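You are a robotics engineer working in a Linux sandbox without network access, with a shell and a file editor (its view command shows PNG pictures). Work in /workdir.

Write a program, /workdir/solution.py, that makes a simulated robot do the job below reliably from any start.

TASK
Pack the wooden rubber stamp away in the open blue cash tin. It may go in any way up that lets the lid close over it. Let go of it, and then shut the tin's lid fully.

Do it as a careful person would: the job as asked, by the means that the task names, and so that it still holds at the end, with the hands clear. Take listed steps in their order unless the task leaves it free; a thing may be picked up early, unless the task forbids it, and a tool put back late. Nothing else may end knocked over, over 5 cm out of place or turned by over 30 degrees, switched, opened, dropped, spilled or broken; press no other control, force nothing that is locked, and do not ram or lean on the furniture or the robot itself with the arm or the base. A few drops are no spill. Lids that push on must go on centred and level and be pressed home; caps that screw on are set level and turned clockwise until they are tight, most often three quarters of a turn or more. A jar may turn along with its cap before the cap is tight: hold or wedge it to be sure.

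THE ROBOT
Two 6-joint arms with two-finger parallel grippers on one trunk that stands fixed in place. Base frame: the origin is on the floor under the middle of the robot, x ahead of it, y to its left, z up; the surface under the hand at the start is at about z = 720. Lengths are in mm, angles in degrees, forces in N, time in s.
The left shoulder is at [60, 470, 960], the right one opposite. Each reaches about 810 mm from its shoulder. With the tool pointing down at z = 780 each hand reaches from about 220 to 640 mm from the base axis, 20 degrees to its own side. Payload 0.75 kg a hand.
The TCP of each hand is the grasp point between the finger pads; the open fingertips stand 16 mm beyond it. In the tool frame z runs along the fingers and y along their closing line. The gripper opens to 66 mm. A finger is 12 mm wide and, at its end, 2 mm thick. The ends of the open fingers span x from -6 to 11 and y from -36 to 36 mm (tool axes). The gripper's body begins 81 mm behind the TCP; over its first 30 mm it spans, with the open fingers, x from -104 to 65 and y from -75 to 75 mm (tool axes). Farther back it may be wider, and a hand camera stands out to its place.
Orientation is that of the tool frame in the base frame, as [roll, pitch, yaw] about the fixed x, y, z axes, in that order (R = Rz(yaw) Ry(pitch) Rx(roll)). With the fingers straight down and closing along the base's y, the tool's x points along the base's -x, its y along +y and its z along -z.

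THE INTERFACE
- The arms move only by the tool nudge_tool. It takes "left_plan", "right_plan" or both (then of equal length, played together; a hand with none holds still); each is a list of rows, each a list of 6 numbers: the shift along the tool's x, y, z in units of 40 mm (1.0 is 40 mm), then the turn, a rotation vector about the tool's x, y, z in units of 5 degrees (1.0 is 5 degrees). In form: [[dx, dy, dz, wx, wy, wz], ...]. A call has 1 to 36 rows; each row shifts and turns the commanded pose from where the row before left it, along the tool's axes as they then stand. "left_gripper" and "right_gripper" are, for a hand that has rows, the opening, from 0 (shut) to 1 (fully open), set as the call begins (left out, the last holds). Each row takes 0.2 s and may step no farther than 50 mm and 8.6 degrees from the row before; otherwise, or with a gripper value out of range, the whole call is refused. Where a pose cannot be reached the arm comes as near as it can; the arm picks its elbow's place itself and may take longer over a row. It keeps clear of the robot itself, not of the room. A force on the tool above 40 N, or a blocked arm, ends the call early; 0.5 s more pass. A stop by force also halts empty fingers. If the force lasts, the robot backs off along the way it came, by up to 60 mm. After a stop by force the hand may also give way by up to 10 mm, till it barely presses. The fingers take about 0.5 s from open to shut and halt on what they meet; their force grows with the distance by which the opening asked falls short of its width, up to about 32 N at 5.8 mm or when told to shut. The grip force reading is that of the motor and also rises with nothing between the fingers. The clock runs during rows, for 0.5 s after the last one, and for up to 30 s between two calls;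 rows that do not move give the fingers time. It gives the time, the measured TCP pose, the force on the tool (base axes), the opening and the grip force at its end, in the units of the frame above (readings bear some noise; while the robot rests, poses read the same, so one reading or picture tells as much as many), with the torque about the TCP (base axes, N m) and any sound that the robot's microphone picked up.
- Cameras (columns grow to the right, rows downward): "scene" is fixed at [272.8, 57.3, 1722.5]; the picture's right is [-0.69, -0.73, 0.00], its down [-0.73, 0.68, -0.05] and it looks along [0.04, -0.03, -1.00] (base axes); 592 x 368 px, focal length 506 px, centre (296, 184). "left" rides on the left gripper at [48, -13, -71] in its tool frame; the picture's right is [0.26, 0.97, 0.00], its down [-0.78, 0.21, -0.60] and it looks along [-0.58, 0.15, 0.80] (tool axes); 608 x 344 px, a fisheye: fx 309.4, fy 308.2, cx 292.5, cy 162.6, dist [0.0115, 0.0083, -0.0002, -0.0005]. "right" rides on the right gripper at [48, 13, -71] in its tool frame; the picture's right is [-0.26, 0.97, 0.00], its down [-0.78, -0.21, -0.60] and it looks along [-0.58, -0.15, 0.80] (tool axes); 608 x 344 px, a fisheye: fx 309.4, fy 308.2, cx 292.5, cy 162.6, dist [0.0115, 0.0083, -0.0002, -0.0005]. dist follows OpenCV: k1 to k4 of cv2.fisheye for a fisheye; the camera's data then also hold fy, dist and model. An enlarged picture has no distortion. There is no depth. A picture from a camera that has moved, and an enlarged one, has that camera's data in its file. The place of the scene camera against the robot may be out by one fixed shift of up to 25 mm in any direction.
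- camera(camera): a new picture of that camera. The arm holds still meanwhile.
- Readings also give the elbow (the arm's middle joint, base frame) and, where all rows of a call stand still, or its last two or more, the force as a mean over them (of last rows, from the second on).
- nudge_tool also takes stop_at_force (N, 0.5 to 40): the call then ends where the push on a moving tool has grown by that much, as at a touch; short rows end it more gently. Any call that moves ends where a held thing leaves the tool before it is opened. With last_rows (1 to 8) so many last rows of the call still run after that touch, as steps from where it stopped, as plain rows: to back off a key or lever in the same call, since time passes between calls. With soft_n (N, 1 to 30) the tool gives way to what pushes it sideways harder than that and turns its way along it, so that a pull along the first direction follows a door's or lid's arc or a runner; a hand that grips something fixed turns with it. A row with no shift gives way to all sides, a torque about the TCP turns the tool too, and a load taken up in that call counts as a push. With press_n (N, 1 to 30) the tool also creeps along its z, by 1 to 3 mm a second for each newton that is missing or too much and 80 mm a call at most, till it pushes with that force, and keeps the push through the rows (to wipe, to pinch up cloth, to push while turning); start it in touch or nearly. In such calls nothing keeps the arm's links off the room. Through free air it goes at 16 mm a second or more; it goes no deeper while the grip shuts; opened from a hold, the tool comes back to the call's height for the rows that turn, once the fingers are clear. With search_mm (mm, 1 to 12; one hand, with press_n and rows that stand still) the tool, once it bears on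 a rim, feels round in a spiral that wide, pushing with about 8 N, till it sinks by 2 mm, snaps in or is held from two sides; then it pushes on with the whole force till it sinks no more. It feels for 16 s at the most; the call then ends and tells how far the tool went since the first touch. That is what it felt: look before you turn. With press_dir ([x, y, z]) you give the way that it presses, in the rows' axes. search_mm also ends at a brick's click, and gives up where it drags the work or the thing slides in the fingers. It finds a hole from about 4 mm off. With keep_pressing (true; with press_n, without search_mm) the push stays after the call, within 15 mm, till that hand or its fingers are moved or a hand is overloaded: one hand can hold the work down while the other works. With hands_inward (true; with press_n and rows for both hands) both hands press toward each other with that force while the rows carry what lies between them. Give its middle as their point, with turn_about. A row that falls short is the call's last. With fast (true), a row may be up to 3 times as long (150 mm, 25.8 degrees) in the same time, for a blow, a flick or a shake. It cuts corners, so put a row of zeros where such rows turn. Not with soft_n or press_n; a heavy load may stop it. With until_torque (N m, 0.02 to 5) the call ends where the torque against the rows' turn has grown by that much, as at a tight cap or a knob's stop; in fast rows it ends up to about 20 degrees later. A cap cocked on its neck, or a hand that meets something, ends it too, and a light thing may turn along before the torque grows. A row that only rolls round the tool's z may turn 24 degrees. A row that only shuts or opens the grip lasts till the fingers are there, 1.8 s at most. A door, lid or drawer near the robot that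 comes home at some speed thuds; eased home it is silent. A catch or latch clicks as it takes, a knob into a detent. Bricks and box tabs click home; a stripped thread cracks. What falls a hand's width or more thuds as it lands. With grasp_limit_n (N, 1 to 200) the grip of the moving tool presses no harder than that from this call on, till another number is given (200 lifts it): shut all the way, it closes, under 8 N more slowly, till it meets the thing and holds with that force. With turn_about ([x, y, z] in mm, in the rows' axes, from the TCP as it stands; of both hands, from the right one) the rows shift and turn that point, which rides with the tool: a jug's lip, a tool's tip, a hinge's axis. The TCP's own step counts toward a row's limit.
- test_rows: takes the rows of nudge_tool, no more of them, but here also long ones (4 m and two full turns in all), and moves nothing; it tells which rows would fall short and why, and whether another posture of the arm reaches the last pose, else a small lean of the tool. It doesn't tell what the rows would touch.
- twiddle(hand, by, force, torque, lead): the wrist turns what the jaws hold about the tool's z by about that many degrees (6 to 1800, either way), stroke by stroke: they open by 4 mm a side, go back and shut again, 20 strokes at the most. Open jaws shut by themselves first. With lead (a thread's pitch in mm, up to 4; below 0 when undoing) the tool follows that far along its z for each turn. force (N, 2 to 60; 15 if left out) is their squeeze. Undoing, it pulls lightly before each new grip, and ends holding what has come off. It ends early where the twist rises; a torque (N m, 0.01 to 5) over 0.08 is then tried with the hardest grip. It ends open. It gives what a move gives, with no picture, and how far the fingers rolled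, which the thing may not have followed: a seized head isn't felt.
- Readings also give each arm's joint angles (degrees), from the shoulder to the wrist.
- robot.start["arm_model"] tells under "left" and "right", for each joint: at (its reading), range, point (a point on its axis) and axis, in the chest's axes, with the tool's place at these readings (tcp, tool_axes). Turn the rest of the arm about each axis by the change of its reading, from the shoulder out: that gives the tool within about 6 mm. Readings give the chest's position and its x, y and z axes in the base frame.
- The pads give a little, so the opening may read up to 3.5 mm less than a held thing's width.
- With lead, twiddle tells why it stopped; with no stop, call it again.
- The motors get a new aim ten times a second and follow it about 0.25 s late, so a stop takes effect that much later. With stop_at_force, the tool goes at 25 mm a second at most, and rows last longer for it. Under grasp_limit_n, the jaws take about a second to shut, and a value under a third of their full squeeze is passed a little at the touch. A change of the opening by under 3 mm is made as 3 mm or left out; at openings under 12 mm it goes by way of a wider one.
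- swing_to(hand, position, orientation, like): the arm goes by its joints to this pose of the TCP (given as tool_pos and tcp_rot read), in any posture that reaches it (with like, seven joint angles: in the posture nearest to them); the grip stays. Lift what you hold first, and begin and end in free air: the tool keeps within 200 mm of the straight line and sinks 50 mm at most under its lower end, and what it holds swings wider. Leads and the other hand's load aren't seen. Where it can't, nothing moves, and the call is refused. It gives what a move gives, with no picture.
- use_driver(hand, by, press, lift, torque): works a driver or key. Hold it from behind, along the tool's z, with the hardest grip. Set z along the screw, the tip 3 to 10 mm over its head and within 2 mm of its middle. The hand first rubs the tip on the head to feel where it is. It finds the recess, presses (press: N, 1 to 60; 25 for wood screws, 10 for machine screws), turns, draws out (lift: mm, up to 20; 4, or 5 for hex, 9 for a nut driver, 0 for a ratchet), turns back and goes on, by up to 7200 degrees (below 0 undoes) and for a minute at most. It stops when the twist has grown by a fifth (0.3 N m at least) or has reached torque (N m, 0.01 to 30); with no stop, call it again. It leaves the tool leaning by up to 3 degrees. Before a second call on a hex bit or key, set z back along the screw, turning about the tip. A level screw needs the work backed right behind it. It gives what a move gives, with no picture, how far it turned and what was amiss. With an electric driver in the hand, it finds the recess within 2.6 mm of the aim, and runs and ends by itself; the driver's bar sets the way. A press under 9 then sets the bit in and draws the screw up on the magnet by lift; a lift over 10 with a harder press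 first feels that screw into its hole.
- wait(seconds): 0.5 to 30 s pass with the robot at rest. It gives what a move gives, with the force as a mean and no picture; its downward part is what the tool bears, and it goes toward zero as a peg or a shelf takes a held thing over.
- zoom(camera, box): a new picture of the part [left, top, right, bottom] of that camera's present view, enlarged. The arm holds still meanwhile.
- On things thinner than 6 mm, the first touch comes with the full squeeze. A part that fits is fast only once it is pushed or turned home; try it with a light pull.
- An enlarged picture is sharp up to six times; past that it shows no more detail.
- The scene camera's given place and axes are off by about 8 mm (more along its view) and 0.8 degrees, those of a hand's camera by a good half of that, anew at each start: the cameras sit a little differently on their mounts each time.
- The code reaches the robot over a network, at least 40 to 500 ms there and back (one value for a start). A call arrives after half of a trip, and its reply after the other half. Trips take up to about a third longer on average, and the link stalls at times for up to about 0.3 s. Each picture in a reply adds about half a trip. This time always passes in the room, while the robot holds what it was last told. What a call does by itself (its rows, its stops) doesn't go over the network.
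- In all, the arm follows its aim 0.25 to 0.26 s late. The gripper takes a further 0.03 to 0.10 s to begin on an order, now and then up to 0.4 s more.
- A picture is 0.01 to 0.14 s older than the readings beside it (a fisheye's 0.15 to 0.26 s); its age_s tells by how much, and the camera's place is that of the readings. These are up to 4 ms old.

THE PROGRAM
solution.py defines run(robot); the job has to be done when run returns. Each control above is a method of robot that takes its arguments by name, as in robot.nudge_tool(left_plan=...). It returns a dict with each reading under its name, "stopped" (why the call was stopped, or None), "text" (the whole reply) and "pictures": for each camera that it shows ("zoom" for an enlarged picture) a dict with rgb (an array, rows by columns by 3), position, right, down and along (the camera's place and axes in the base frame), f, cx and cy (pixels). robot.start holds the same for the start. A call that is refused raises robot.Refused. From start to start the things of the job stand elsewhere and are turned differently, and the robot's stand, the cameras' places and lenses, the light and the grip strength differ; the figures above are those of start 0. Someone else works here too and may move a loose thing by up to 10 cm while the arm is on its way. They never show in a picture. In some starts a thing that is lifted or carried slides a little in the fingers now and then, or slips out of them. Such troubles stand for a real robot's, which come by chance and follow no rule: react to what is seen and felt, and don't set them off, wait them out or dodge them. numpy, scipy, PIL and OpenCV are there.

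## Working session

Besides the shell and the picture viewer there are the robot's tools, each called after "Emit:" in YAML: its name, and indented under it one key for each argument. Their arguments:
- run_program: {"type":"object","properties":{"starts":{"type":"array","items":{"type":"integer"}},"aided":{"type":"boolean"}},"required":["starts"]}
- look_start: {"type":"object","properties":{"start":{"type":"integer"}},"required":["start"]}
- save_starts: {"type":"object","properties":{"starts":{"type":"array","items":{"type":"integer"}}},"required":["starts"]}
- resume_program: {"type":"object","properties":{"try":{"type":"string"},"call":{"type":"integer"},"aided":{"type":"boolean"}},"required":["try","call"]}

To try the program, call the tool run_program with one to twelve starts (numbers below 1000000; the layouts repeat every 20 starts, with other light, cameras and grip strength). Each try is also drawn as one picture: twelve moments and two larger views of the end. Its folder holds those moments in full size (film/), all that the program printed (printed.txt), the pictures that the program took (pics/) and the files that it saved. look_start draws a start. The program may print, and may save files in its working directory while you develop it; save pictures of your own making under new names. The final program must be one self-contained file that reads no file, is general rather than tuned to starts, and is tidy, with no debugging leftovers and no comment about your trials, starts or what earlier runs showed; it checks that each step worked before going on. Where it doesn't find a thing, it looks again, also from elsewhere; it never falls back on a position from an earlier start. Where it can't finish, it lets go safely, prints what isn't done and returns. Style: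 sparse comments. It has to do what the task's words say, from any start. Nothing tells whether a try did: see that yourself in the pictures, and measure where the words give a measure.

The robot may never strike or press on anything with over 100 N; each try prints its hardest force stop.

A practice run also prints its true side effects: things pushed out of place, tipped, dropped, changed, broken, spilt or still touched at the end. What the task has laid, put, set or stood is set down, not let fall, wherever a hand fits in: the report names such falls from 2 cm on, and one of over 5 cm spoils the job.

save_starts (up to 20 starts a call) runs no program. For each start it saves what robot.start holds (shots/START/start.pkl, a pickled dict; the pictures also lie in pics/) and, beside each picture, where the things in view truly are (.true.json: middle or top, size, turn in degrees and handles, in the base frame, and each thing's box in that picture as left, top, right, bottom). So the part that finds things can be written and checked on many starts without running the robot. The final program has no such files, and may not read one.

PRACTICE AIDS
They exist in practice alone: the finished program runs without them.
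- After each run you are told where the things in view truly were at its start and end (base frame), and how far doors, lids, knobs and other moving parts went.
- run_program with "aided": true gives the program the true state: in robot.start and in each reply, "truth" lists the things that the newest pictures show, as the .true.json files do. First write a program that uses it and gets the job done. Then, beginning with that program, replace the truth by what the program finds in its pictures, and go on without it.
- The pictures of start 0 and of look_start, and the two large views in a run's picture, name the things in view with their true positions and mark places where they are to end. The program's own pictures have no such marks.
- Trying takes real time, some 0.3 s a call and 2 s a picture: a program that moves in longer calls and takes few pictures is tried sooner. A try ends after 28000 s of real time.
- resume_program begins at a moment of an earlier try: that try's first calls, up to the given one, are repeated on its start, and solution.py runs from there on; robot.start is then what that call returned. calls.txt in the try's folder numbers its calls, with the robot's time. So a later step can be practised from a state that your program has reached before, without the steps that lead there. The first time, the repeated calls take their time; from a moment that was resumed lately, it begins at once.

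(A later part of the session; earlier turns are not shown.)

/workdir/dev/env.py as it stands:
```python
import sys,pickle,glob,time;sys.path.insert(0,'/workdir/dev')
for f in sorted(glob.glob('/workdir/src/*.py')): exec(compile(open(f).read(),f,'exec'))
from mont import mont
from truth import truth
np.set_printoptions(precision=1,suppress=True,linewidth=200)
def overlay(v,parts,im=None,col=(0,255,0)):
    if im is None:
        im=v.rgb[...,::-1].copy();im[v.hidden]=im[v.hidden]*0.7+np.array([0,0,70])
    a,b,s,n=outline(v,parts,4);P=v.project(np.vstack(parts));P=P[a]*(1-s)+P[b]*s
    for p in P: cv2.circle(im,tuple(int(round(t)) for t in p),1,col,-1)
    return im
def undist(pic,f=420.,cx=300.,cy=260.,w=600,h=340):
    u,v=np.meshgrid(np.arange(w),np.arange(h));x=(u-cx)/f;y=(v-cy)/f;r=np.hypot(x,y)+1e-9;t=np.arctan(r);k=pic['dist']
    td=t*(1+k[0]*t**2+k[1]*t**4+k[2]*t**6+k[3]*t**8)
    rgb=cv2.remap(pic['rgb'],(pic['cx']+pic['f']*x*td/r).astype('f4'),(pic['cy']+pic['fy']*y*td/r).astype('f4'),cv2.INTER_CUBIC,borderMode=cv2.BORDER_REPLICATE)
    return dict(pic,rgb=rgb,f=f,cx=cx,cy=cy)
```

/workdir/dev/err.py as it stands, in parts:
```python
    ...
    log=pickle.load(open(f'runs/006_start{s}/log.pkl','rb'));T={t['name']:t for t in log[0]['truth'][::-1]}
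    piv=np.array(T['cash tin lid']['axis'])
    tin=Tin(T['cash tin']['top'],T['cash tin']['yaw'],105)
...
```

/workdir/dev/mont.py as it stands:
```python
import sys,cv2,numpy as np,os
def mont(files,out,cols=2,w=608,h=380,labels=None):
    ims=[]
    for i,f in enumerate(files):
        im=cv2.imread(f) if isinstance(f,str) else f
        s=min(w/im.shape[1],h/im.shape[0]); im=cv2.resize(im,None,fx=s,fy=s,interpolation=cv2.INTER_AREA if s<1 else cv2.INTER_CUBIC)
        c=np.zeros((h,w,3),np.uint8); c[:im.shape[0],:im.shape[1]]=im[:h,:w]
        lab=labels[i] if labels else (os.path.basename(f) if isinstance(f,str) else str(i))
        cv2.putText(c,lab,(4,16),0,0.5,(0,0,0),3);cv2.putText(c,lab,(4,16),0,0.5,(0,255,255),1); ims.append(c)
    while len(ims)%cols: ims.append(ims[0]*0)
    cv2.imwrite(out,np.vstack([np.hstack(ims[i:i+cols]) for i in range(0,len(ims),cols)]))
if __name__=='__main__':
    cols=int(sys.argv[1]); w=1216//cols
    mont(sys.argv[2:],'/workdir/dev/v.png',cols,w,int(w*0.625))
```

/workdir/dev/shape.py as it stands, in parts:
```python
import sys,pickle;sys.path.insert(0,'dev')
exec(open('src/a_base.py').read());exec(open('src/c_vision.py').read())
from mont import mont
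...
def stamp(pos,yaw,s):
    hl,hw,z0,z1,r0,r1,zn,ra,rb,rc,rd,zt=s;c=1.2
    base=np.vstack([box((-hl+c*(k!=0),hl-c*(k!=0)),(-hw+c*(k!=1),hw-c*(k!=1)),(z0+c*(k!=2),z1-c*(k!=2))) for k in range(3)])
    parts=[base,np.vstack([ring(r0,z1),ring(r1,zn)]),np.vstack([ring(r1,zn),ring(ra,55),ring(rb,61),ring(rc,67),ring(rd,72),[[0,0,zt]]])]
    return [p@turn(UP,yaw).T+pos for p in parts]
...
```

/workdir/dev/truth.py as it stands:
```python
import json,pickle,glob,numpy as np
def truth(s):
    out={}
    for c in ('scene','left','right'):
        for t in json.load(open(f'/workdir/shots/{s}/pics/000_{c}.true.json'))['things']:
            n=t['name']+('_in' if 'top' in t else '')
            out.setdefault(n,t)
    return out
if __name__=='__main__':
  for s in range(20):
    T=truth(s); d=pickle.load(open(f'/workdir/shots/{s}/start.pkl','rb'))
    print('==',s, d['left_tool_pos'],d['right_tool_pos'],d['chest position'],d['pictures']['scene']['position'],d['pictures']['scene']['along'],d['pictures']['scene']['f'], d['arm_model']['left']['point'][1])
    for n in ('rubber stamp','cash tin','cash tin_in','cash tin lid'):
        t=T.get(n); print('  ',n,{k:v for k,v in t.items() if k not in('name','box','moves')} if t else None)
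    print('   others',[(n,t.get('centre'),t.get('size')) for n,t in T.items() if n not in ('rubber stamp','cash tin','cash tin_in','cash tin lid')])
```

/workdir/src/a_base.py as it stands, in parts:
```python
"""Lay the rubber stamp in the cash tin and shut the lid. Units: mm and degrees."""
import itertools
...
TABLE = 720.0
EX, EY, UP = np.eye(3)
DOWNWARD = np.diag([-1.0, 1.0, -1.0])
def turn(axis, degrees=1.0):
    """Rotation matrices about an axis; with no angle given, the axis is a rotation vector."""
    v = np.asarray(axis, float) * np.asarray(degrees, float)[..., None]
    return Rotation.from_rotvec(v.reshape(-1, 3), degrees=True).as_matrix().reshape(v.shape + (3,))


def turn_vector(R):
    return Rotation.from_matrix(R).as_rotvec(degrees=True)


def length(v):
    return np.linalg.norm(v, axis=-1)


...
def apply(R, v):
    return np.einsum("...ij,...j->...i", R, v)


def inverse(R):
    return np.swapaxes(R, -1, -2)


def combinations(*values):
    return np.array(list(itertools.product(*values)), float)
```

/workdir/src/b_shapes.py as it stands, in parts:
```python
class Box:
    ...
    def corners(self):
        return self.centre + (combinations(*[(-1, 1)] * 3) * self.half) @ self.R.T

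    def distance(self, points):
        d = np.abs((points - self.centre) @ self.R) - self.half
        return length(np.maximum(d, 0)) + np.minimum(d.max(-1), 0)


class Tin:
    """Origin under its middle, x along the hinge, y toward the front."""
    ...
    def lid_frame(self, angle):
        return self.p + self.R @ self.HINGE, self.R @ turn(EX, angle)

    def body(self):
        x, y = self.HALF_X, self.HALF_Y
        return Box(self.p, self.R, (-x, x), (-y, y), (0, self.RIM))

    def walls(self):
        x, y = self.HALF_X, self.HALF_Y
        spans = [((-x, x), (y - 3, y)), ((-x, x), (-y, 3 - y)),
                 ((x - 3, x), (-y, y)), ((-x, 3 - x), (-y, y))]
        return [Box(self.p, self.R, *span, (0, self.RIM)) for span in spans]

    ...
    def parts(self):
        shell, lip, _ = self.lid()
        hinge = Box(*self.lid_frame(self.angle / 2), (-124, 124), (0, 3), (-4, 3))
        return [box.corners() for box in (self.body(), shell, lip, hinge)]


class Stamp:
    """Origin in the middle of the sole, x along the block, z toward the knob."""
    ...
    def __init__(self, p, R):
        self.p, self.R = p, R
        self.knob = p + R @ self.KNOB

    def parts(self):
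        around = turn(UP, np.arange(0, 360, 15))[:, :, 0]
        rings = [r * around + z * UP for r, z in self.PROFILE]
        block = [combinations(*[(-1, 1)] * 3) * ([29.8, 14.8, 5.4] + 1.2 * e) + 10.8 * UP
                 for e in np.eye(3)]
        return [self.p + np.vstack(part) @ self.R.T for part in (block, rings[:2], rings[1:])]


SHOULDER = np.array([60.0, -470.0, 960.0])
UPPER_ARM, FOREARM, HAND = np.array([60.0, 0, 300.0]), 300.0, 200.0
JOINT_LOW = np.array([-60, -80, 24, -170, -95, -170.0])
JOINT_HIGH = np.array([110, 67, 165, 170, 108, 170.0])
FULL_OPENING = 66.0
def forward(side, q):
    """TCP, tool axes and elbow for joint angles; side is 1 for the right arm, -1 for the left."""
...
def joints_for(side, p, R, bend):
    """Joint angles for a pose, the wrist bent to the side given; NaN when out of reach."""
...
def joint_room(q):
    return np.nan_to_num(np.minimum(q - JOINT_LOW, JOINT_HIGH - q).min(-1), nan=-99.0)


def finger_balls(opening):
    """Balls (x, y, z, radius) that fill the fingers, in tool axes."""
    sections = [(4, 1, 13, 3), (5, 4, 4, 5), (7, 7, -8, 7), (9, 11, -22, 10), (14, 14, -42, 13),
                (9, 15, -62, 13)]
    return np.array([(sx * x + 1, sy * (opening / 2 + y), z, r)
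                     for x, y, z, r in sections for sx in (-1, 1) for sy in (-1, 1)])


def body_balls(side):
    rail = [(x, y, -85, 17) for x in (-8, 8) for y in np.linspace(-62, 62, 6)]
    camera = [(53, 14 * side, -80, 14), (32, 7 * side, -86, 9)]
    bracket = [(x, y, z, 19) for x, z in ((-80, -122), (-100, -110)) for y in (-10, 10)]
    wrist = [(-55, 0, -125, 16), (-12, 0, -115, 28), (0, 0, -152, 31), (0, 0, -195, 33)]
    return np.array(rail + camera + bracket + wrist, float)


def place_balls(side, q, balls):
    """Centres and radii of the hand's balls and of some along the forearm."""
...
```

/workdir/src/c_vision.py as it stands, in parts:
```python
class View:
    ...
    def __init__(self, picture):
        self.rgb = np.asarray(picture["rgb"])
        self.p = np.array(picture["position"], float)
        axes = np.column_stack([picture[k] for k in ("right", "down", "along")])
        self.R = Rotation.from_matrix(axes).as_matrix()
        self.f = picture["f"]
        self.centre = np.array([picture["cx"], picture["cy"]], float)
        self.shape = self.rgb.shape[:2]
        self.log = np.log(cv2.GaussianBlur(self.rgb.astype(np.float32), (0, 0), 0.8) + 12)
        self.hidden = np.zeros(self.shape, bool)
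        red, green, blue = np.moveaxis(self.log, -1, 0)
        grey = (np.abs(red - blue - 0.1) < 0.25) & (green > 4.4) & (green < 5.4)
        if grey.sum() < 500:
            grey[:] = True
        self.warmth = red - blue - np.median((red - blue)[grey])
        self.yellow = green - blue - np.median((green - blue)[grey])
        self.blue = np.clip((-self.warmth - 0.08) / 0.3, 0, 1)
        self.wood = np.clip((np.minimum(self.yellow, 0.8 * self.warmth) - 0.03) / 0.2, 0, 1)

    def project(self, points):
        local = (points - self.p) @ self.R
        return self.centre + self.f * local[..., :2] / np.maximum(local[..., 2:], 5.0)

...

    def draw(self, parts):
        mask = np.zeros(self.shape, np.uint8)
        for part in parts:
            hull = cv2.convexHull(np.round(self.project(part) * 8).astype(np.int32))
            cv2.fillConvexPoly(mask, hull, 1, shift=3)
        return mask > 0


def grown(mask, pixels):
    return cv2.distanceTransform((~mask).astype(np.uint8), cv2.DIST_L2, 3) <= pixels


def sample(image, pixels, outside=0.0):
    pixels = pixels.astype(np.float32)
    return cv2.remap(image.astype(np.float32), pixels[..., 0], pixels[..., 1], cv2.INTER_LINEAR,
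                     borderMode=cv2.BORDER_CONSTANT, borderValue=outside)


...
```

View /workdir/dev/v.png

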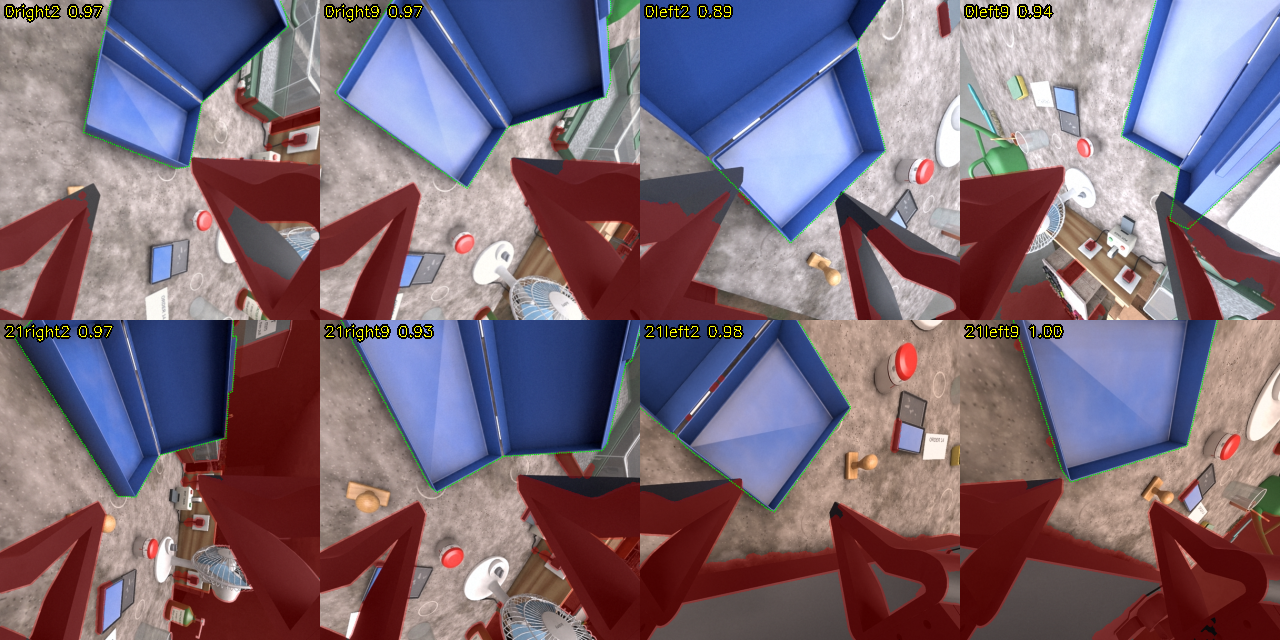

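```bash
cd /workdir; cat > dev/err2.py <<'E'
exec(open('/workdir/dev/env.py').read())
np.set_printoptions(precision=2)
D=[d for d in pickle.load(open('dev/err.pkl','rb')) if d['match']>0.85]
def jac(side,q):
    p,R,_=forward(side,q);P,RR,_=forward(side,q+0.01*np.eye(6))
    return np.vstack([(P-p).T,turn_vector(RR@R.T).T])/0.01
def torque(side,q):
    def U(q):
        p,R,e=forward(side,q);w=p-200*R[...,2]
        return 9.81e-3*(0.8*e[...,2]+0.65*w[...,2]+0.9*(p-110*R[...,2]-10*R[...,0])[...,2])
    return -(U(q+0.01*np.eye(6))-U(q))/0.01
for name in ('const','off','off+mount','off+mount+sag','off+mount+sag+play','off+mount+sag+dir'):
  print(name);allr=[]
  for s in (0,21):
    for side in (1,-1):
        A=[];b=[];W=[]
        for d in D:
            if (d['s'],d['side'])!=(s,side): continue
            J=jac(side,d['q']);R=d['R'];t=torque(side,d['q'])
            cols=[J*2] if name!='const' else [np.eye(6)*10]
            cols.append(np.eye(6)[:,[0,1,5]]*0.4)
            if 'mount' in name:
                M=np.zeros((6,6));M[:3,:3]=R*3;M[3:,3:]=R*0.4;cols.append(M)
            if 'sag' in name: cols.append((J*t*[.2,.2,.3,.7,.7,.7])[:,1:5])
            if 'play' in name: cols.append((J*np.tanh(t/0.1)*0.5)[:,3:])
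            if 'dir' in name: cols.append(J*np.sign(d['q']-d['q0'])*0.3)
            A.append(np.hstack(cols));b.append(d['x']);W.append(1/np.hypot(d['sg'],[1,1,1,.2,.2,.2]))
        A=np.vstack(A);b=np.hstack(b);W=np.hstack(W)
        x=np.linalg.solve(A.T@(A*W[:,None]**2)+np.eye(A.shape[1]),A.T@(b*W**2));r=(b-A@x).reshape(-1,6);allr.append(r)
        if name.count('+')>=2: print('  ',s,side,'off',x[:6]*2,'mount',x[9:12]*3,'sag',x[15:19]*[.2,.3,.7,.7],x[19:]*(0.5 if 'play' in name else .3))
  print('  rms',np.vstack(allr).std(0))
E
python3 dev/err2.py
```

```text
const
  rms [3.35 2.86 3.57 0.71 0.71 0.73]
off
  rms [2.26 2.02 2.21 0.37 0.41 0.3 ]
off+mount
  rms [2.15 1.64 2.09 0.36 0.39 0.25]
off+mount+sag
   0 1 off [ 0.84  0.55 -0.49 -1.6  -0.32 -1.31] mount [-1.27  0.77 -2.49] sag [-0.02  0.01  0.04  0.01] []
   0 -1 off [-0.52 -0.26  0.58  2.1  -1.23 -0.78] mount [-1.38  0.05 -1.79] sag [ 0.08  0.01 -0.07 -0.  ] []
   21 1 off [ 0.88  0.65 -0.22 -3.56  0.87 -0.38] mount [-1.82  1.35 -0.53] sag [-0.13 -0.01 -0.02  0.11] []
   21 -1 off [ 0.59  0.23  0.07 -2.07  0.47  0.86] mount [-1.32  0.43  2.39] sag [ 0.06 -0.01 -0.06  0.01] []
  rms [2.15 1.64 2.08 0.36 0.39 0.25]
off+mount+sag+play
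   0 1 off [ 0.84  0.55 -0.49 -1.6  -0.32 -1.31] mount [-1.27  0.77 -2.47] sag [-0.02  0.01  0.03  0.01] [0.18 0.05 0.02]
   0 -1 off [-0.52 -0.25  0.58  2.1  -1.23 -0.78] mount [-1.37  0.05 -1.82] sag [ 0.08  0.01 -0.06 -0.  ] [-0.29 -0.02  0.02]
   21 1 off [ 0.88  0.64 -0.23 -3.57  0.87 -0.37] mount [-1.82  1.36 -0.48] sag [-0.12 -0.02 -0.02  0.09] [-0.08  0.47  0.02]
   21 -1 off [ 0.59  0.23  0.07 -2.07  0.47  0.86] mount [-1.32  0.44  2.39] sag [ 0.06 -0.02 -0.05  0.01] [-0.27  0.06  0.02]
  rms [2.14 1.64 2.07 0.36 0.39 0.25]
off+mount+sag+dir
   0 1 off [ 0.85  0.52 -0.5  -1.64 -0.32 -1.27] mount [-1.29  0.84 -2.42] sag [-0.02  0.    0.03  0.  ] [0.02 0.05 0.01 0.04 0.06 0.03]
   0 -1 off [-0.51 -0.26  0.57  2.08 -1.21 -0.72] mount [-1.22  0.05 -1.7 ] sag [ 0.09  0.01 -0.05 -0.01] [ 0.01  0.    0.03 -0.11  0.05 -0.03]
   21 1 off [ 0.88  0.72 -0.33 -3.5   0.92 -0.39] mount [-1.63  1.15 -0.56] sag [-0.08  0.02  0.    0.1 ] [-0.04  0.02  0.14 -0.    0.02 -0.16]
   21 -1 off [ 0.6   0.23  0.06 -2.1   0.48  0.91] mount [-1.4   0.44  2.4 ] sag [ 0.05 -0.01 -0.05  0.01] [-0.01  0.04  0.03 -0.05  0.03 -0.07]
  rms [2.12 1.6  2.05 0.36 0.38 0.26]
```

```bash
cd /workdir; cat > src/e_plan.py <<'E'
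STAND = Box(np.zeros(3), np.eye(3), (-300, 172), (-620, 620), (700, 822))
PAD = np.array([2.5, 0, 2.0])
KNOB_WIDTH, RELEASE_OPENING = 31.0, 48.0


def penalty(value, wanted, scale):
    return (np.maximum(wanted - value, 0) / scale) ** 2


class Clutter:
    """Heights assumed for all that is not bare table: low near the job, tall farther off."""

    CELL, CORNER, SHAPE = 10.0, np.array([0.0, -900.0]), (120, 180)

    def __init__(self, view, tin, stamp):
        cells = np.moveaxis(np.indices(self.SHAPE), 0, -1) * self.CELL + self.CORNER
        points = np.dstack([cells, np.full(self.SHAPE, TABLE + 15)])
        known = tin.parts() + [STAND.corners()] + (stamp.parts() if stamp else [])
        covered = view.not_table() & ~grown(view.draw(known), 6) & ~view.hidden
        taken = sample(covered, view.project(points), -1.0)
        taken = (taken > 0.5) | ((taken < 0) & (cells[..., 0] > 400))
        away = tin.body().distance(points)
        if stamp:
            away = np.minimum(away, length(points - stamp.p))
        heights = taken * np.clip(60 + 1.5 * (away - 160), 60, 300)
        self.tops = TABLE + ndimage.maximum_filter(heights, 5)

    def top(self, points):
        cell = np.round((points[..., :2] - self.CORNER) / self.CELL).astype(int)
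        cell = np.clip(cell, 0, np.array(self.SHAPE) - 1)
        return self.tops[cell[..., 0], cell[..., 1]]


class Space:
    """What one arm has to keep clear of."""

    def __init__(self, side, boxes, clutter):
        self.side, self.boxes, self.clutter = side, boxes, clutter

    def adding(self, boxes):
        return Space(self.side, self.boxes + boxes, self.clutter)

    def hand(self, opening, held=None):
        balls = [finger_balls(opening), body_balls(self.side)]
        return np.vstack(balls + [held.balls()] if held else balls)

    def room(self, q, balls):
        """Least gaps to known things and to assumed ones. Fingertips may go near the table."""
        centres, radii = place_balls(self.side, q, balls)
        tips = radii < 8
        gaps = [box.distance(centres) for box in self.boxes] + [centres[..., 2] - TABLE + 8 * tips]
        over = centres[..., 2] - self.clutter.top(centres) + 60 * tips
        return (np.min(gaps, 0) - radii).min(-1), (over - radii).min(-1)

    def cost(self, q, balls):
        """How awkward each posture is; infinite where it will not do."""
        cost = joint_cost(q)
        able = np.isfinite(cost)
        if able.any():
            gap, over = self.room(q[able], balls)
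            cost[able] += np.where(gap > 4, penalty(gap, 18, 5) + penalty(over, 5, 15), np.inf)
        return cost

    def route(self, start, goal, balls):
        """Postures that lead to goal with room to spare, or None."""
        def rated(vias):
            path = fine_path(self.side, [start, *vias, goal], 15.0)
            gap, over = self.room(path, balls)
            if gap.min() < min(12, gap[0] - 2, gap[-1] - 2):
                return np.inf
            travel = length(np.diff(forward(self.side, path)[0], axis=0)).sum()
            return (len(path) + travel / 15 + penalty(gap, 45, 10).sum()
                    + penalty(over, 25, 15).sum())

        options = [[]]
        for rise in (50, 100, 170, 250, 330):
            a, b, m = (raised(self.side, q, rise) for q in (start, goal, (start + goal) / 2))
            options += [[a], [b], [m], [a, b]]
        costs = [rated(vias) for vias in options]
        rng = np.random.default_rng(0)
        for attempt in range(600):
            best = int(np.argmin(costs))
            if np.isfinite(costs[best]) and (best == 0 or attempt >= 80):
                break
            base, scatter = (options[best], 1) if np.isfinite(costs[best]) else (options[12], 2.5)
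            noise = rng.normal(size=(len(base), 6)) * [8, 8, 10, 25, 20, 25] * scatter
            options.append(list(np.clip(base + noise, JOINT_LOW, JOINT_HIGH)))
            costs.append(rated(options[-1]))
        best = int(np.argmin(costs))
        return options[best] + [goal] if np.isfinite(costs[best]) else None


def joint_cost(q):
    room, bend = joint_room(q), np.nan_to_num(np.abs(q[..., 4]))
    return np.where((room > 0) & (bend > 7), penalty(room, 14, 7) + penalty(bend, 22, 8), np.inf)


def chain_cost(q):
    """Cost of the wrist's spin along chains of nearby poses."""
    spin = np.nan_to_num(np.abs(np.diff(q, axis=-2)).max((-1, -2)), nan=999.0)
    return np.where(spin < 50, penalty(-spin, -20, 15), np.inf)


def raised(side, q, rise):
    p, R, _ = forward(side, q)
    shoulder = SHOULDER * [1, side, 1]
    wrist = p - HAND * R[:, 2] + rise * UP - shoulder
    wrist *= min(1, 570 / length(wrist))
    arm = joints_for(side, shoulder + wrist + HAND * R[:, 2], R, 1)[:3]
    return np.clip(np.r_[arm, q[3:]], JOINT_LOW, JOINT_HIGH)


def fine_path(side, postures, step):
    """Even steps through the postures; a turn of one degree counts as 4 mm."""
    dense = np.vstack([np.linspace(a, b, 20) for a, b in zip(postures, postures[1:])])
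    p, R, _ = forward(side, dense)
    sizes = np.max([length(np.diff(p, axis=0)), 4 * length(turn_vector(inverse(R[:-1]) @ R[1:])),
                    3 * np.abs(np.diff(dense, axis=0)).max(1)], 0)
    along = np.r_[0, np.cumsum(sizes + 1e-9)]
    at = np.linspace(0, along[-1], int(np.ceil(along[-1] / step)) + 1)
    return np.column_stack([np.interp(at, along, joint) for joint in dense.T])


def both_bends(side, p, R):
    """Joint angles of chains of poses, first with one bend of the wrist, then with the other."""
    R = np.broadcast_to(R, p.shape + (3,))
    return np.concatenate([joints_for(side, p, R, bend) for bend in (1, -1)])


def cheapest(bounds, full_cost, limit=np.inf):
    """Least full cost under limit and its index, trying candidates in order of their bounds."""
    order, found = np.argsort(bounds), None
    for k in range(0, len(order), 250):
        batch = order[k:k + 250]
        batch = batch[bounds[batch] < limit]
        if not len(batch):
            break
        costs = full_cost(batch)
        if costs.min() < limit:
            limit, found = costs.min(), batch[costs.argmin()]
    return limit, found


def grasp_chain(knob, R):
    """TCP places for looking, gripping and having lifted."""
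    grip, along = knob - R @ PAD, R[..., 2]
    return np.stack([grip - 60 * along + 8 * UP, grip, grip - 15 * along + 45 * UP], -2)


def grasps(space, stamp):
    """Ways to take the knob with the fingers side by side: (cost, tool axes, postures)."""
    heading, lean, flip = combinations(range(0, 360, 15), (0, 15, 30, 40, 50, 58, 66), (0, 180)).T
    across = stamp.R[:, 0 if stamp.upright() else 2]
    heading = heading + np.degrees(np.arctan2(across[1], across[0]))
    R = turn(UP, heading) @ turn(EY, -lean) @ DOWNWARD @ turn(UP, flip)
    skew, toward = np.abs(R[:, :, 1] @ stamp.R[:, 2]), R[:, :, 2] @ stamp.R[:, 2]
    keep = (skew < 0.3) & (toward < 0.55) & ((lean > 0) | (flip == 0))
    R, skew = R[keep], np.tile(skew[keep], 2)
    q = both_bends(space.side, grasp_chain(stamp.grip_point(), R), R[:, None])
    cost = space.cost(q, space.hand(stamp.approach_opening())).max(1) + chain_cost(q) + 8 * skew
    return [(cost[k], R[k % len(R)], q[k]) for k in np.argsort(cost) if np.isfinite(cost[k])]


def lying_turns():
    """Turns in which the stamp may be let go so that it settles lying, and what each costs."""
    rolls = [r + d for r in (90, 270) for d in (-16, 0, 16)] + [0, 180]
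    heading, rise, roll = combinations(range(0, 360, 15), (5, 12, 20), rolls).T
    off_flat = np.abs(roll % 180 - 90)
    cost = (rise / 10) ** 2 + np.where(off_flat > 45, 9, off_flat / 6)
    return turn(UP, heading) @ turn(EY, 90 - rise) @ turn(UP, roll), cost


def plan_release(space, held, turns, turn_costs, spots, spot_cost, limit=np.inf):
    """The cheapest way to set the held stamp on one of the spots: (cost, postures) or None."""
    R = turns @ held.R.T
    steep = R[:, 2, 2] < -0.4
    R, turn_costs = R[steep], turn_costs[steep]
    if not len(R) or not len(spots):
        return None
    extent = held.extremes() @ inverse(R)
    middle = (extent.min(1) + extent.max(1)) / 2
    middle[:, 2] = extent[..., 2].min(1)
    p = spots[:, None] - middle
    base = (turn_costs + spot_cost(p[:, :, None] + extent)).ravel()
    able = np.flatnonzero(base < limit)
    if not len(able):
        return None
    chain = p.reshape(-1, 1, 3)[able] + np.outer([80, 40, 0], UP)
    q = both_bends(space.side, chain, R[able % len(R), None])
    base = np.tile(base[able], 2) + chain_cost(q)
    balls = space.hand(RELEASE_OPENING)
    cost, k = cheapest(base + joint_cost(q).max(1),
                       lambda batch: base[batch] + space.cost(q[batch], balls).max(1), limit)
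    return None if k is None else (cost, q[k])


def plan_packing(space, tin, held, limit=np.inf):
    def wall_cost(points):
        local = np.abs((points - tin.p) @ tin.R[:, :2])
        gap = ([tin.HALF_X - 3, tin.HALF_Y - 3] - local).min((-1, -2))
        return np.where(gap > 7, penalty(gap, 22, 6), np.inf)

    turns, costs = lying_turns()
    spots = combinations(np.linspace(-72, 72, 7), np.linspace(-36, 36, 5), [tin.FLOOR])
    return plan_release(space, held, tin.R @ turns, costs, tin.p + spots @ tin.R.T, wall_cost, limit)


def plan_pick(spaces, tin, stamp, limit=np.inf):
    """The grasp from which the stamp is best laid in the tin: (cost, side, postures) or None."""
    options = [(*grasp, space) for space in spaces for grasp in grasps(space, stamp)]
    best = None
    for cost, R, q, space in sorted(options, key=lambda option: option[0]):
        if cost + 0.5 >= limit:
            break
        held = stamp.seen_from(stamp.grip_point() - R @ PAD, R)
        packing = plan_packing(space, tin, held, limit - cost - 0.2)
        if packing:
            limit = cost + packing[0]
            best = (limit, space.side, q)
    return best


def lid_poses(tin, rim, lower, angle, stance, out=0.0):
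    """Tool poses that carry a point of the lid's rim on one finger, the other above the lid.

    stance is the tool's heading, dip and roll against the lid; lower picks the finger.
    """
    heading, dip, roll = np.moveaxis(stance, -1, 0)
    level = np.column_stack([EX, -UP, EY])
    R = turn(UP, heading) @ turn(EX, -dip) @ level @ turn(UP, roll + 90 * (1 - lower))
    depth = np.clip(30 - 0.6 * dip, 17, 42)
    touch = np.stack(np.broadcast_arrays(PAD[0], lower * FULL_OPENING / 2, 16 - depth), -1)
    p = rim - apply(R, touch) - np.asarray(out)[..., None] * turn(UP, heading)[..., 1]
    hinge, lid = tin.lid_frame(angle)
    return hinge + apply(lid, p), lid @ R


class LidPath:
    """The open fingers slide over the lid's rim, tip it, bear it down and slide out."""

    STEPS = 12

    def __init__(self, side, rim, lower, first, last, end):
        self.side, self.rim, self.lower = side, rim, lower
        self.first, self.last, self.end = first, last, end
        self.bend = None

    def poses(self, tin, start):
        share = np.r_[0, np.linspace(0, 1, self.STEPS + 1), 1]
        out = np.r_[60, np.zeros(self.STEPS + 1), 35]
        angles = (start - 5) * (1 - share) + self.end * share
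        first, last = self.first[..., None, :], self.last[..., None, :]
        stance = first + (last - first) * share[:, None]
        return *lid_poses(tin, self.rim, self.lower, angles, stance, out), angles


def lid_cost(space, tin, q, angle):
    """Cost of postures at the lid, which only the fingers may come near."""
    lids = [Tin(tin.p, tin.yaw, a).lid() for a in (angle, min(angle + 10, tin.angle))]
    return space.adding([tin.body()] + lids[0] + lids[1]).cost(q, body_balls(space.side))


def plan_lid(spaces, tin, end):
    """The cheapest path that takes the lid down to the angle end, or None."""
    front, edge = 2 * tin.HALF_Y + 2, tin.HALF_X
    rims = [((x, front, 0), 180) for x in (-95, -65, 65, 95)]
    rims += [((s * edge, front - 30, 0), s * 90) for s in (-1, 1)]
    best, limit = None, np.inf
    for space, (rim, inward), lower, bend in itertools.product(spaces, rims, (1, -1), (1, -1)):
        def able(stances, angle):
            taste = (stances[:, 0] / 25) ** 2 + (stances[:, 2] / 15) ** 2
            stances = stances + [inward, 0, 0]
            q = joints_for(space.side, *lid_poses(tin, rim, lower, angle, stances), bend)
            cost = lid_cost(space, tin, q, angle)
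            keep = cost + taste < limit
            return stances[keep], taste[keep], cost[keep]

        turns, rolls = (-30, -15, 0, 15, 30), (-15, 0, 15)
        first, taste_a, cost_a = able(combinations(turns, (-12, 0, 12, 25), rolls), tin.angle - 5)
        last, taste_b, cost_b = able(combinations(turns, (30, 37), rolls), end)
        a, b = np.indices((len(first), len(last))).reshape(2, -1)
        taste = taste_a[a] + taste_b[b]

        def full_cost(batch):
            path = LidPath(space.side, rim, lower, first[a[batch]], last[b[batch]], end)
            p, R, angles = path.poses(tin, tin.angle)
            q = joints_for(space.side, p, R, bend)
            costs = [lid_cost(space, tin, q[:, k], angle) for k, angle in enumerate(angles)]
            return taste[batch] + chain_cost(q) + np.max(costs, 0)

        limit, k = cheapest(taste + np.maximum(cost_a[a], cost_b[b]), full_cost, limit)
        if k is not None:
            best = LidPath(space.side, rim, lower, first[a[k]], last[b[k]], end)
            best.bend, best.cost = bend, limit
    return best


E
python3 - <<'E'
s=open('src/b_shapes.py').read()
s=s.replace('''        self.knob = p + R @ self.KNOB

''','''        self.knob, self.middle = p + R @ self.KNOB, p + 39 * R[:, 2]

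    def upright(self):
        return self.R[2, 2] > 0.8

    def grip_point(self):
        """The knob's middle, or a little above it when it lies on the ground."""
        return self.knob if self.upright() else self.knob + 3 * UP

    def approach_opening(self):
        return FULL_OPENING if self.upright() else 52.0

    def seen_from(self, p, R):
        return Stamp(R.T @ (self.p - p), R.T @ self.R)

    def carried_by(self, p, R):
        return Stamp(p + R @ self.p, R @ self.R)

    def changed(self, x):
        """Shifted, and turned about the knob."""
        R = turn(x[3:6]) @ self.R
        return Stamp(self.knob + x[:3] - R @ self.KNOB, R)

    def box(self):
        return Box(self.p, self.R, (-31, 31), (-16, 16), (0, 78))

    def balls(self):
        centres = np.array([self.KNOB, (-18, 0, 10), (18, 0, 10)])
        return np.column_stack([self.p + centres @ self.R.T, (16, 21, 21)])

    def extremes(self):
        ring = 15.6 * turn(UP, np.arange(0, 360, 30))[:, :, 0] + self.KNOB
        local = np.vstack([combinations((-31, 31), (-16, 16), (3, 17)), ring, 78 * UP])
        return self.p + local @ self.R.T

''')
open('src/b_shapes.py','w').write(s)
s=open('src/c_vision.py').read()
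s=s.replace('''    def draw(self, parts):''','''    def not_table(self):
        light = cv2.GaussianBlur(self.log[..., 1], (0, 0), 1.5) - self.table_light
        tint = np.hypot(*(cv2.GaussianBlur(c, (0, 0), 1.5) for c in (self.warmth, self.yellow)))
        return ndimage.binary_opening((tint > 0.16) | (light > 0.4) | (light < -0.6), iterations=2)

    def draw(self, parts):''').replace('''        self.warmth = red''','''        self.table_light = np.median(green[grey])
        self.warmth = red''')
open('src/c_vision.py','w').write(s)
E
cat > dev/feas.py <<'E'
exec(open('/workdir/dev/env.py').read())
class NoClutter:
    def top(s,p): return np.full(p.shape[:-1],TABLE)
pert=int(sys.argv[1]);rng=np.random.default_rng(pert)
for s in range(20):
    T=truth(s);tin=Tin(T['cash tin']['centre'],T['cash tin']['yaw'],105)
    st=Stamp(np.r_[T['rubber stamp']['centre'][:2],720],turn(UP,T['rubber stamp']['yaw']))
    while pert:
        d=turn(UP,rng.uniform(0,360))[:,0]*rng.uniform(50,100);t2,s2=tin,st
        if rng.random()<.5: t2=tin.changed(np.r_[d[:2],rng.uniform(-15,15),0])
        else: s2=Stamp(st.p+d,turn(UP,rng.uniform(-30,30))@st.R)
        if t2.body().distance(s2.extremes()).min()>15 and t2.body().corners()[:,0].min()>200: tin,st=t2,s2;break
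    t=time.time();base=[Space(side,[STAND],NoClutter()) for side in(1,-1)];sp=[b.adding(tin.walls()+tin.lid()) for b in base]
    pk=plan_pick(sp,tin,st);t1=time.time()-t;txt='NONE'
    if pk:
        p,R,_=forward(pk[1],pk[2][1]);held=st.seen_from(p,R);space=sp[pk[1]<0];c,q=plan_packing(space,tin,held);p2,R2,_=forward(pk[1],q[-1]);e=held.carried_by(p2,R2)
        txt=f"cost {pk[0]:.1f} side {pk[1]} lean {np.degrees(np.arccos(-R[2,2])):.0f} camdown {R[2,0]<0} -> lean {np.degrees(np.arccos(-R2[2,2])):.0f} rise {np.degrees(np.arcsin(e.R[2,2])):.0f} roll {np.degrees(np.arcsin(e.R[2,0])):.0f} gap {space.room(q,space.hand(48))[0].min():.0f} dq {(q[0]-pk[2][2])[3:].round()}"
    t=time.time();L=plan_lid(base,tin,4.5)
    print(s,txt,f'{t1:.1f}s |',(f'{L.cost:.1f} {L.side} {L.rim[:2]} {L.first} {L.last}' if L else 'NO LID'),f'{time.time()-t:.1f}s',flush=True)
E
python3 dev/feas.py 0 > dev/f0.txt & python3 dev/feas.py 1 > dev/f1.txt; wait; cat dev/f0.txt; cut -c1-30 dev/f1.txt | tr '\n' ';'; grep -c "NO LID" dev/f1.txt
```

```text
0 cost 1.4 side 1 lean 40 camdown True -> lean 38 rise 12 roll 0 gap 19 dq [-73.  67. 182.] 4.2s | 0.5 -1 (125, 140) [ 90. -12.   0.] [90. 37.  0.] 0.2s
1 cost 0.9 side -1 lean 58 camdown True -> lean 27 rise 5 roll -0 gap 18 dq [248.  -6. -27.] 5.3s | 0.4 -1 (95, 170) [180.   0.   0.] [165.  37.   0.] 0.4s
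2 cost 2.8 side 1 lean 50 camdown True -> lean 31 rise 12 roll 0 gap 18 dq [  93.  107. -166.] 1.7s | 0.3 -1 (-125, 140) [-90. -12.   0.] [-90.  30.   0.] 0.2s
3 cost 0.3 side 1 lean 50 camdown True -> lean 35 rise 5 roll -0 gap 18 dq [-224.  -71.   71.] 0.7s | 0.0 1 (125, 140) [ 90. -12.   0.] [90. 30.  0.] 0.3s
4 cost 2.4 side -1 lean 66 camdown True -> lean 19 rise 12 roll 0 gap 19 dq [  39.   73. -133.] 6.1s | 0.0 1 (-125, 140) [-90.  12.   0.] [-90.  30.   0.] 0.1s
5 NONE 6.7s | 0.0 -1 (125, 140) [90.  0.  0.] [90. 37.  0.] 0.1s
6 cost 1.0 side -1 lean 50 camdown True -> lean 35 rise 5 roll -0 gap 18 dq [-150.   18.   45.] 6.0s | 1.4 -1 (95, 170) [180.  12.   0.] [150.  37.   0.] 0.2s
7 cost 3.3 side -1 lean 66 camdown True -> lean 31 rise 12 roll 0 gap 15 dq [273. -83. -85.] 11.8s | 2.3 -1 (95, 170) [180. -12.   0.] [150.  37.   0.] 0.2s
8 cost 1.4 side 1 lean 50 camdown True -> lean 31 rise 12 roll 0 gap 19 dq [  20.  -33. -243.] 2.3s | 0.0 1 (-125, 140) [-90. -12.   0.] [-90.  37.   0.] 0.1s
9 cost 10.4 side 1 lean 30 camdown False -> lean 48 rise 12 roll -16 gap 10 dq [-136.  -59.  286.] 10.0s | 0.0 -1 (125, 140) [ 90. -12.   0.] [90. 30.  0.] 0.4s
10 cost 0.6 side -1 lean 40 camdown False -> lean 45 rise 5 roll -0 gap 15 dq [-151. -101. -103.] 6.7s | 0.2 1 (125, 140) [ 90. -12.   0.] [90. 30.  0.] 0.2s
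11 cost 3.2 side 1 lean 50 camdown True -> lean 35 rise 5 roll 0 gap 14 dq [110.  -1.  24.] 7.2s | 0.0 -1 (125, 140) [ 90. -12.   0.] [90. 37.  0.] 0.3s
12 cost 0.4 side 1 lean 50 camdown True -> lean 35 rise 5 roll -0 gap 17 dq [ -92.  -91. -188.] 1.1s | 0.0 1 (-125, 140) [-90. -12.   0.] [-90.  30.   0.] 0.2s
13 cost 7.3 side 1 lean 40 camdown False -> lean 40 rise 12 roll 16 gap 14 dq [106.  69. 135.] 6.2s | 0.2 1 (-125, 140) [-90. -12.   0.] [-90.  30.   0.] 0.1s
14 cost 0.6 side -1 lean 50 camdown True -> lean 35 rise 5 roll -0 gap 18 dq [-150.   92.   20.] 4.2s | 0.5 1 (125, 140) [105. -12.   0.] [90. 30.  0.] 0.1s
15 cost 2.0 side 1 lean 50 camdown True -> lean 31 rise 12 roll -0 gap 16 dq [-124.   95.  -77.] 4.5s | 0.0 -1 (125, 140) [90.  0.  0.] [90. 30.  0.] 0.1s
16 cost 2.7 side 1 lean 50 camdown True -> lean 31 rise 12 roll -0 gap 16 dq [-119.   95.  -86.] 3.9s | 0.4 -1 (125, 140) [105. -12.   0.] [90. 30.  0.] 0.2s
17 cost 9.8 side 1 lean 40 camdown False -> lean 38 rise 12 roll -16 gap 11 dq [140.  95.  75.] 3.6s | 0.0 1 (-125, 140) [-90. -12.   0.] [-90.  30.   0.] 0.3s
18 cost 7.4 side 1 lean 40 camdown True -> lean 40 rise 12 roll -16 gap 16 dq [  36.    5. -214.] 8.0s | 0.4 -1 (125, 140) [105. -12.   0.] [90. 30.  0.] 0.2s
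19 cost 6.5 side -1 lean 66 camdown True -> lean 43 rise 12 roll -16 gap 19 dq [-63. -36. -75.] 12.4s | 1.3 -1 (125, 140) [105. -12.   0.] [90. 30.  0.] 0.1s
0 cost 1.5 side 1 lean 40 camd;1 cost 0.7 side -1 lean 40 cam;2 cost 2.5 side 1 lean 50 camd;3 cost 0.3 side 1 lean 50 camd;4 cost 2.4 side -1 lean 66 cam;5 cost 12.3 side 1 lean 30 cam;6 cost 0.3 side -1 lean 50 cam;7 cost 0.4 side -1 lean 40 cam;8 cost 1.4 side 1 lean 50 camd;9 NONE 5.3s | 0.0 -1 (125, 140;10 cost 2.1 side -1 lean 50 ca;11 cost 2.5 side 1 lean 50 cam;12 cost 0.5 side 1 lean 66 cam;13 NONE 6.0s | 0.0 -1 (-125, 1;14 cost 7.5 side -1 lean 66 ca;15 cost 1.8 side 1 lean 50 cam;16 cost 0.8 side 1 lean 50 cam;17 cost 7.9 side 1 lean 40 cam;18 cost 7.4 side 1 lean 40 cam;19 cost 14.6 side 1 lean 30 ca;1
```

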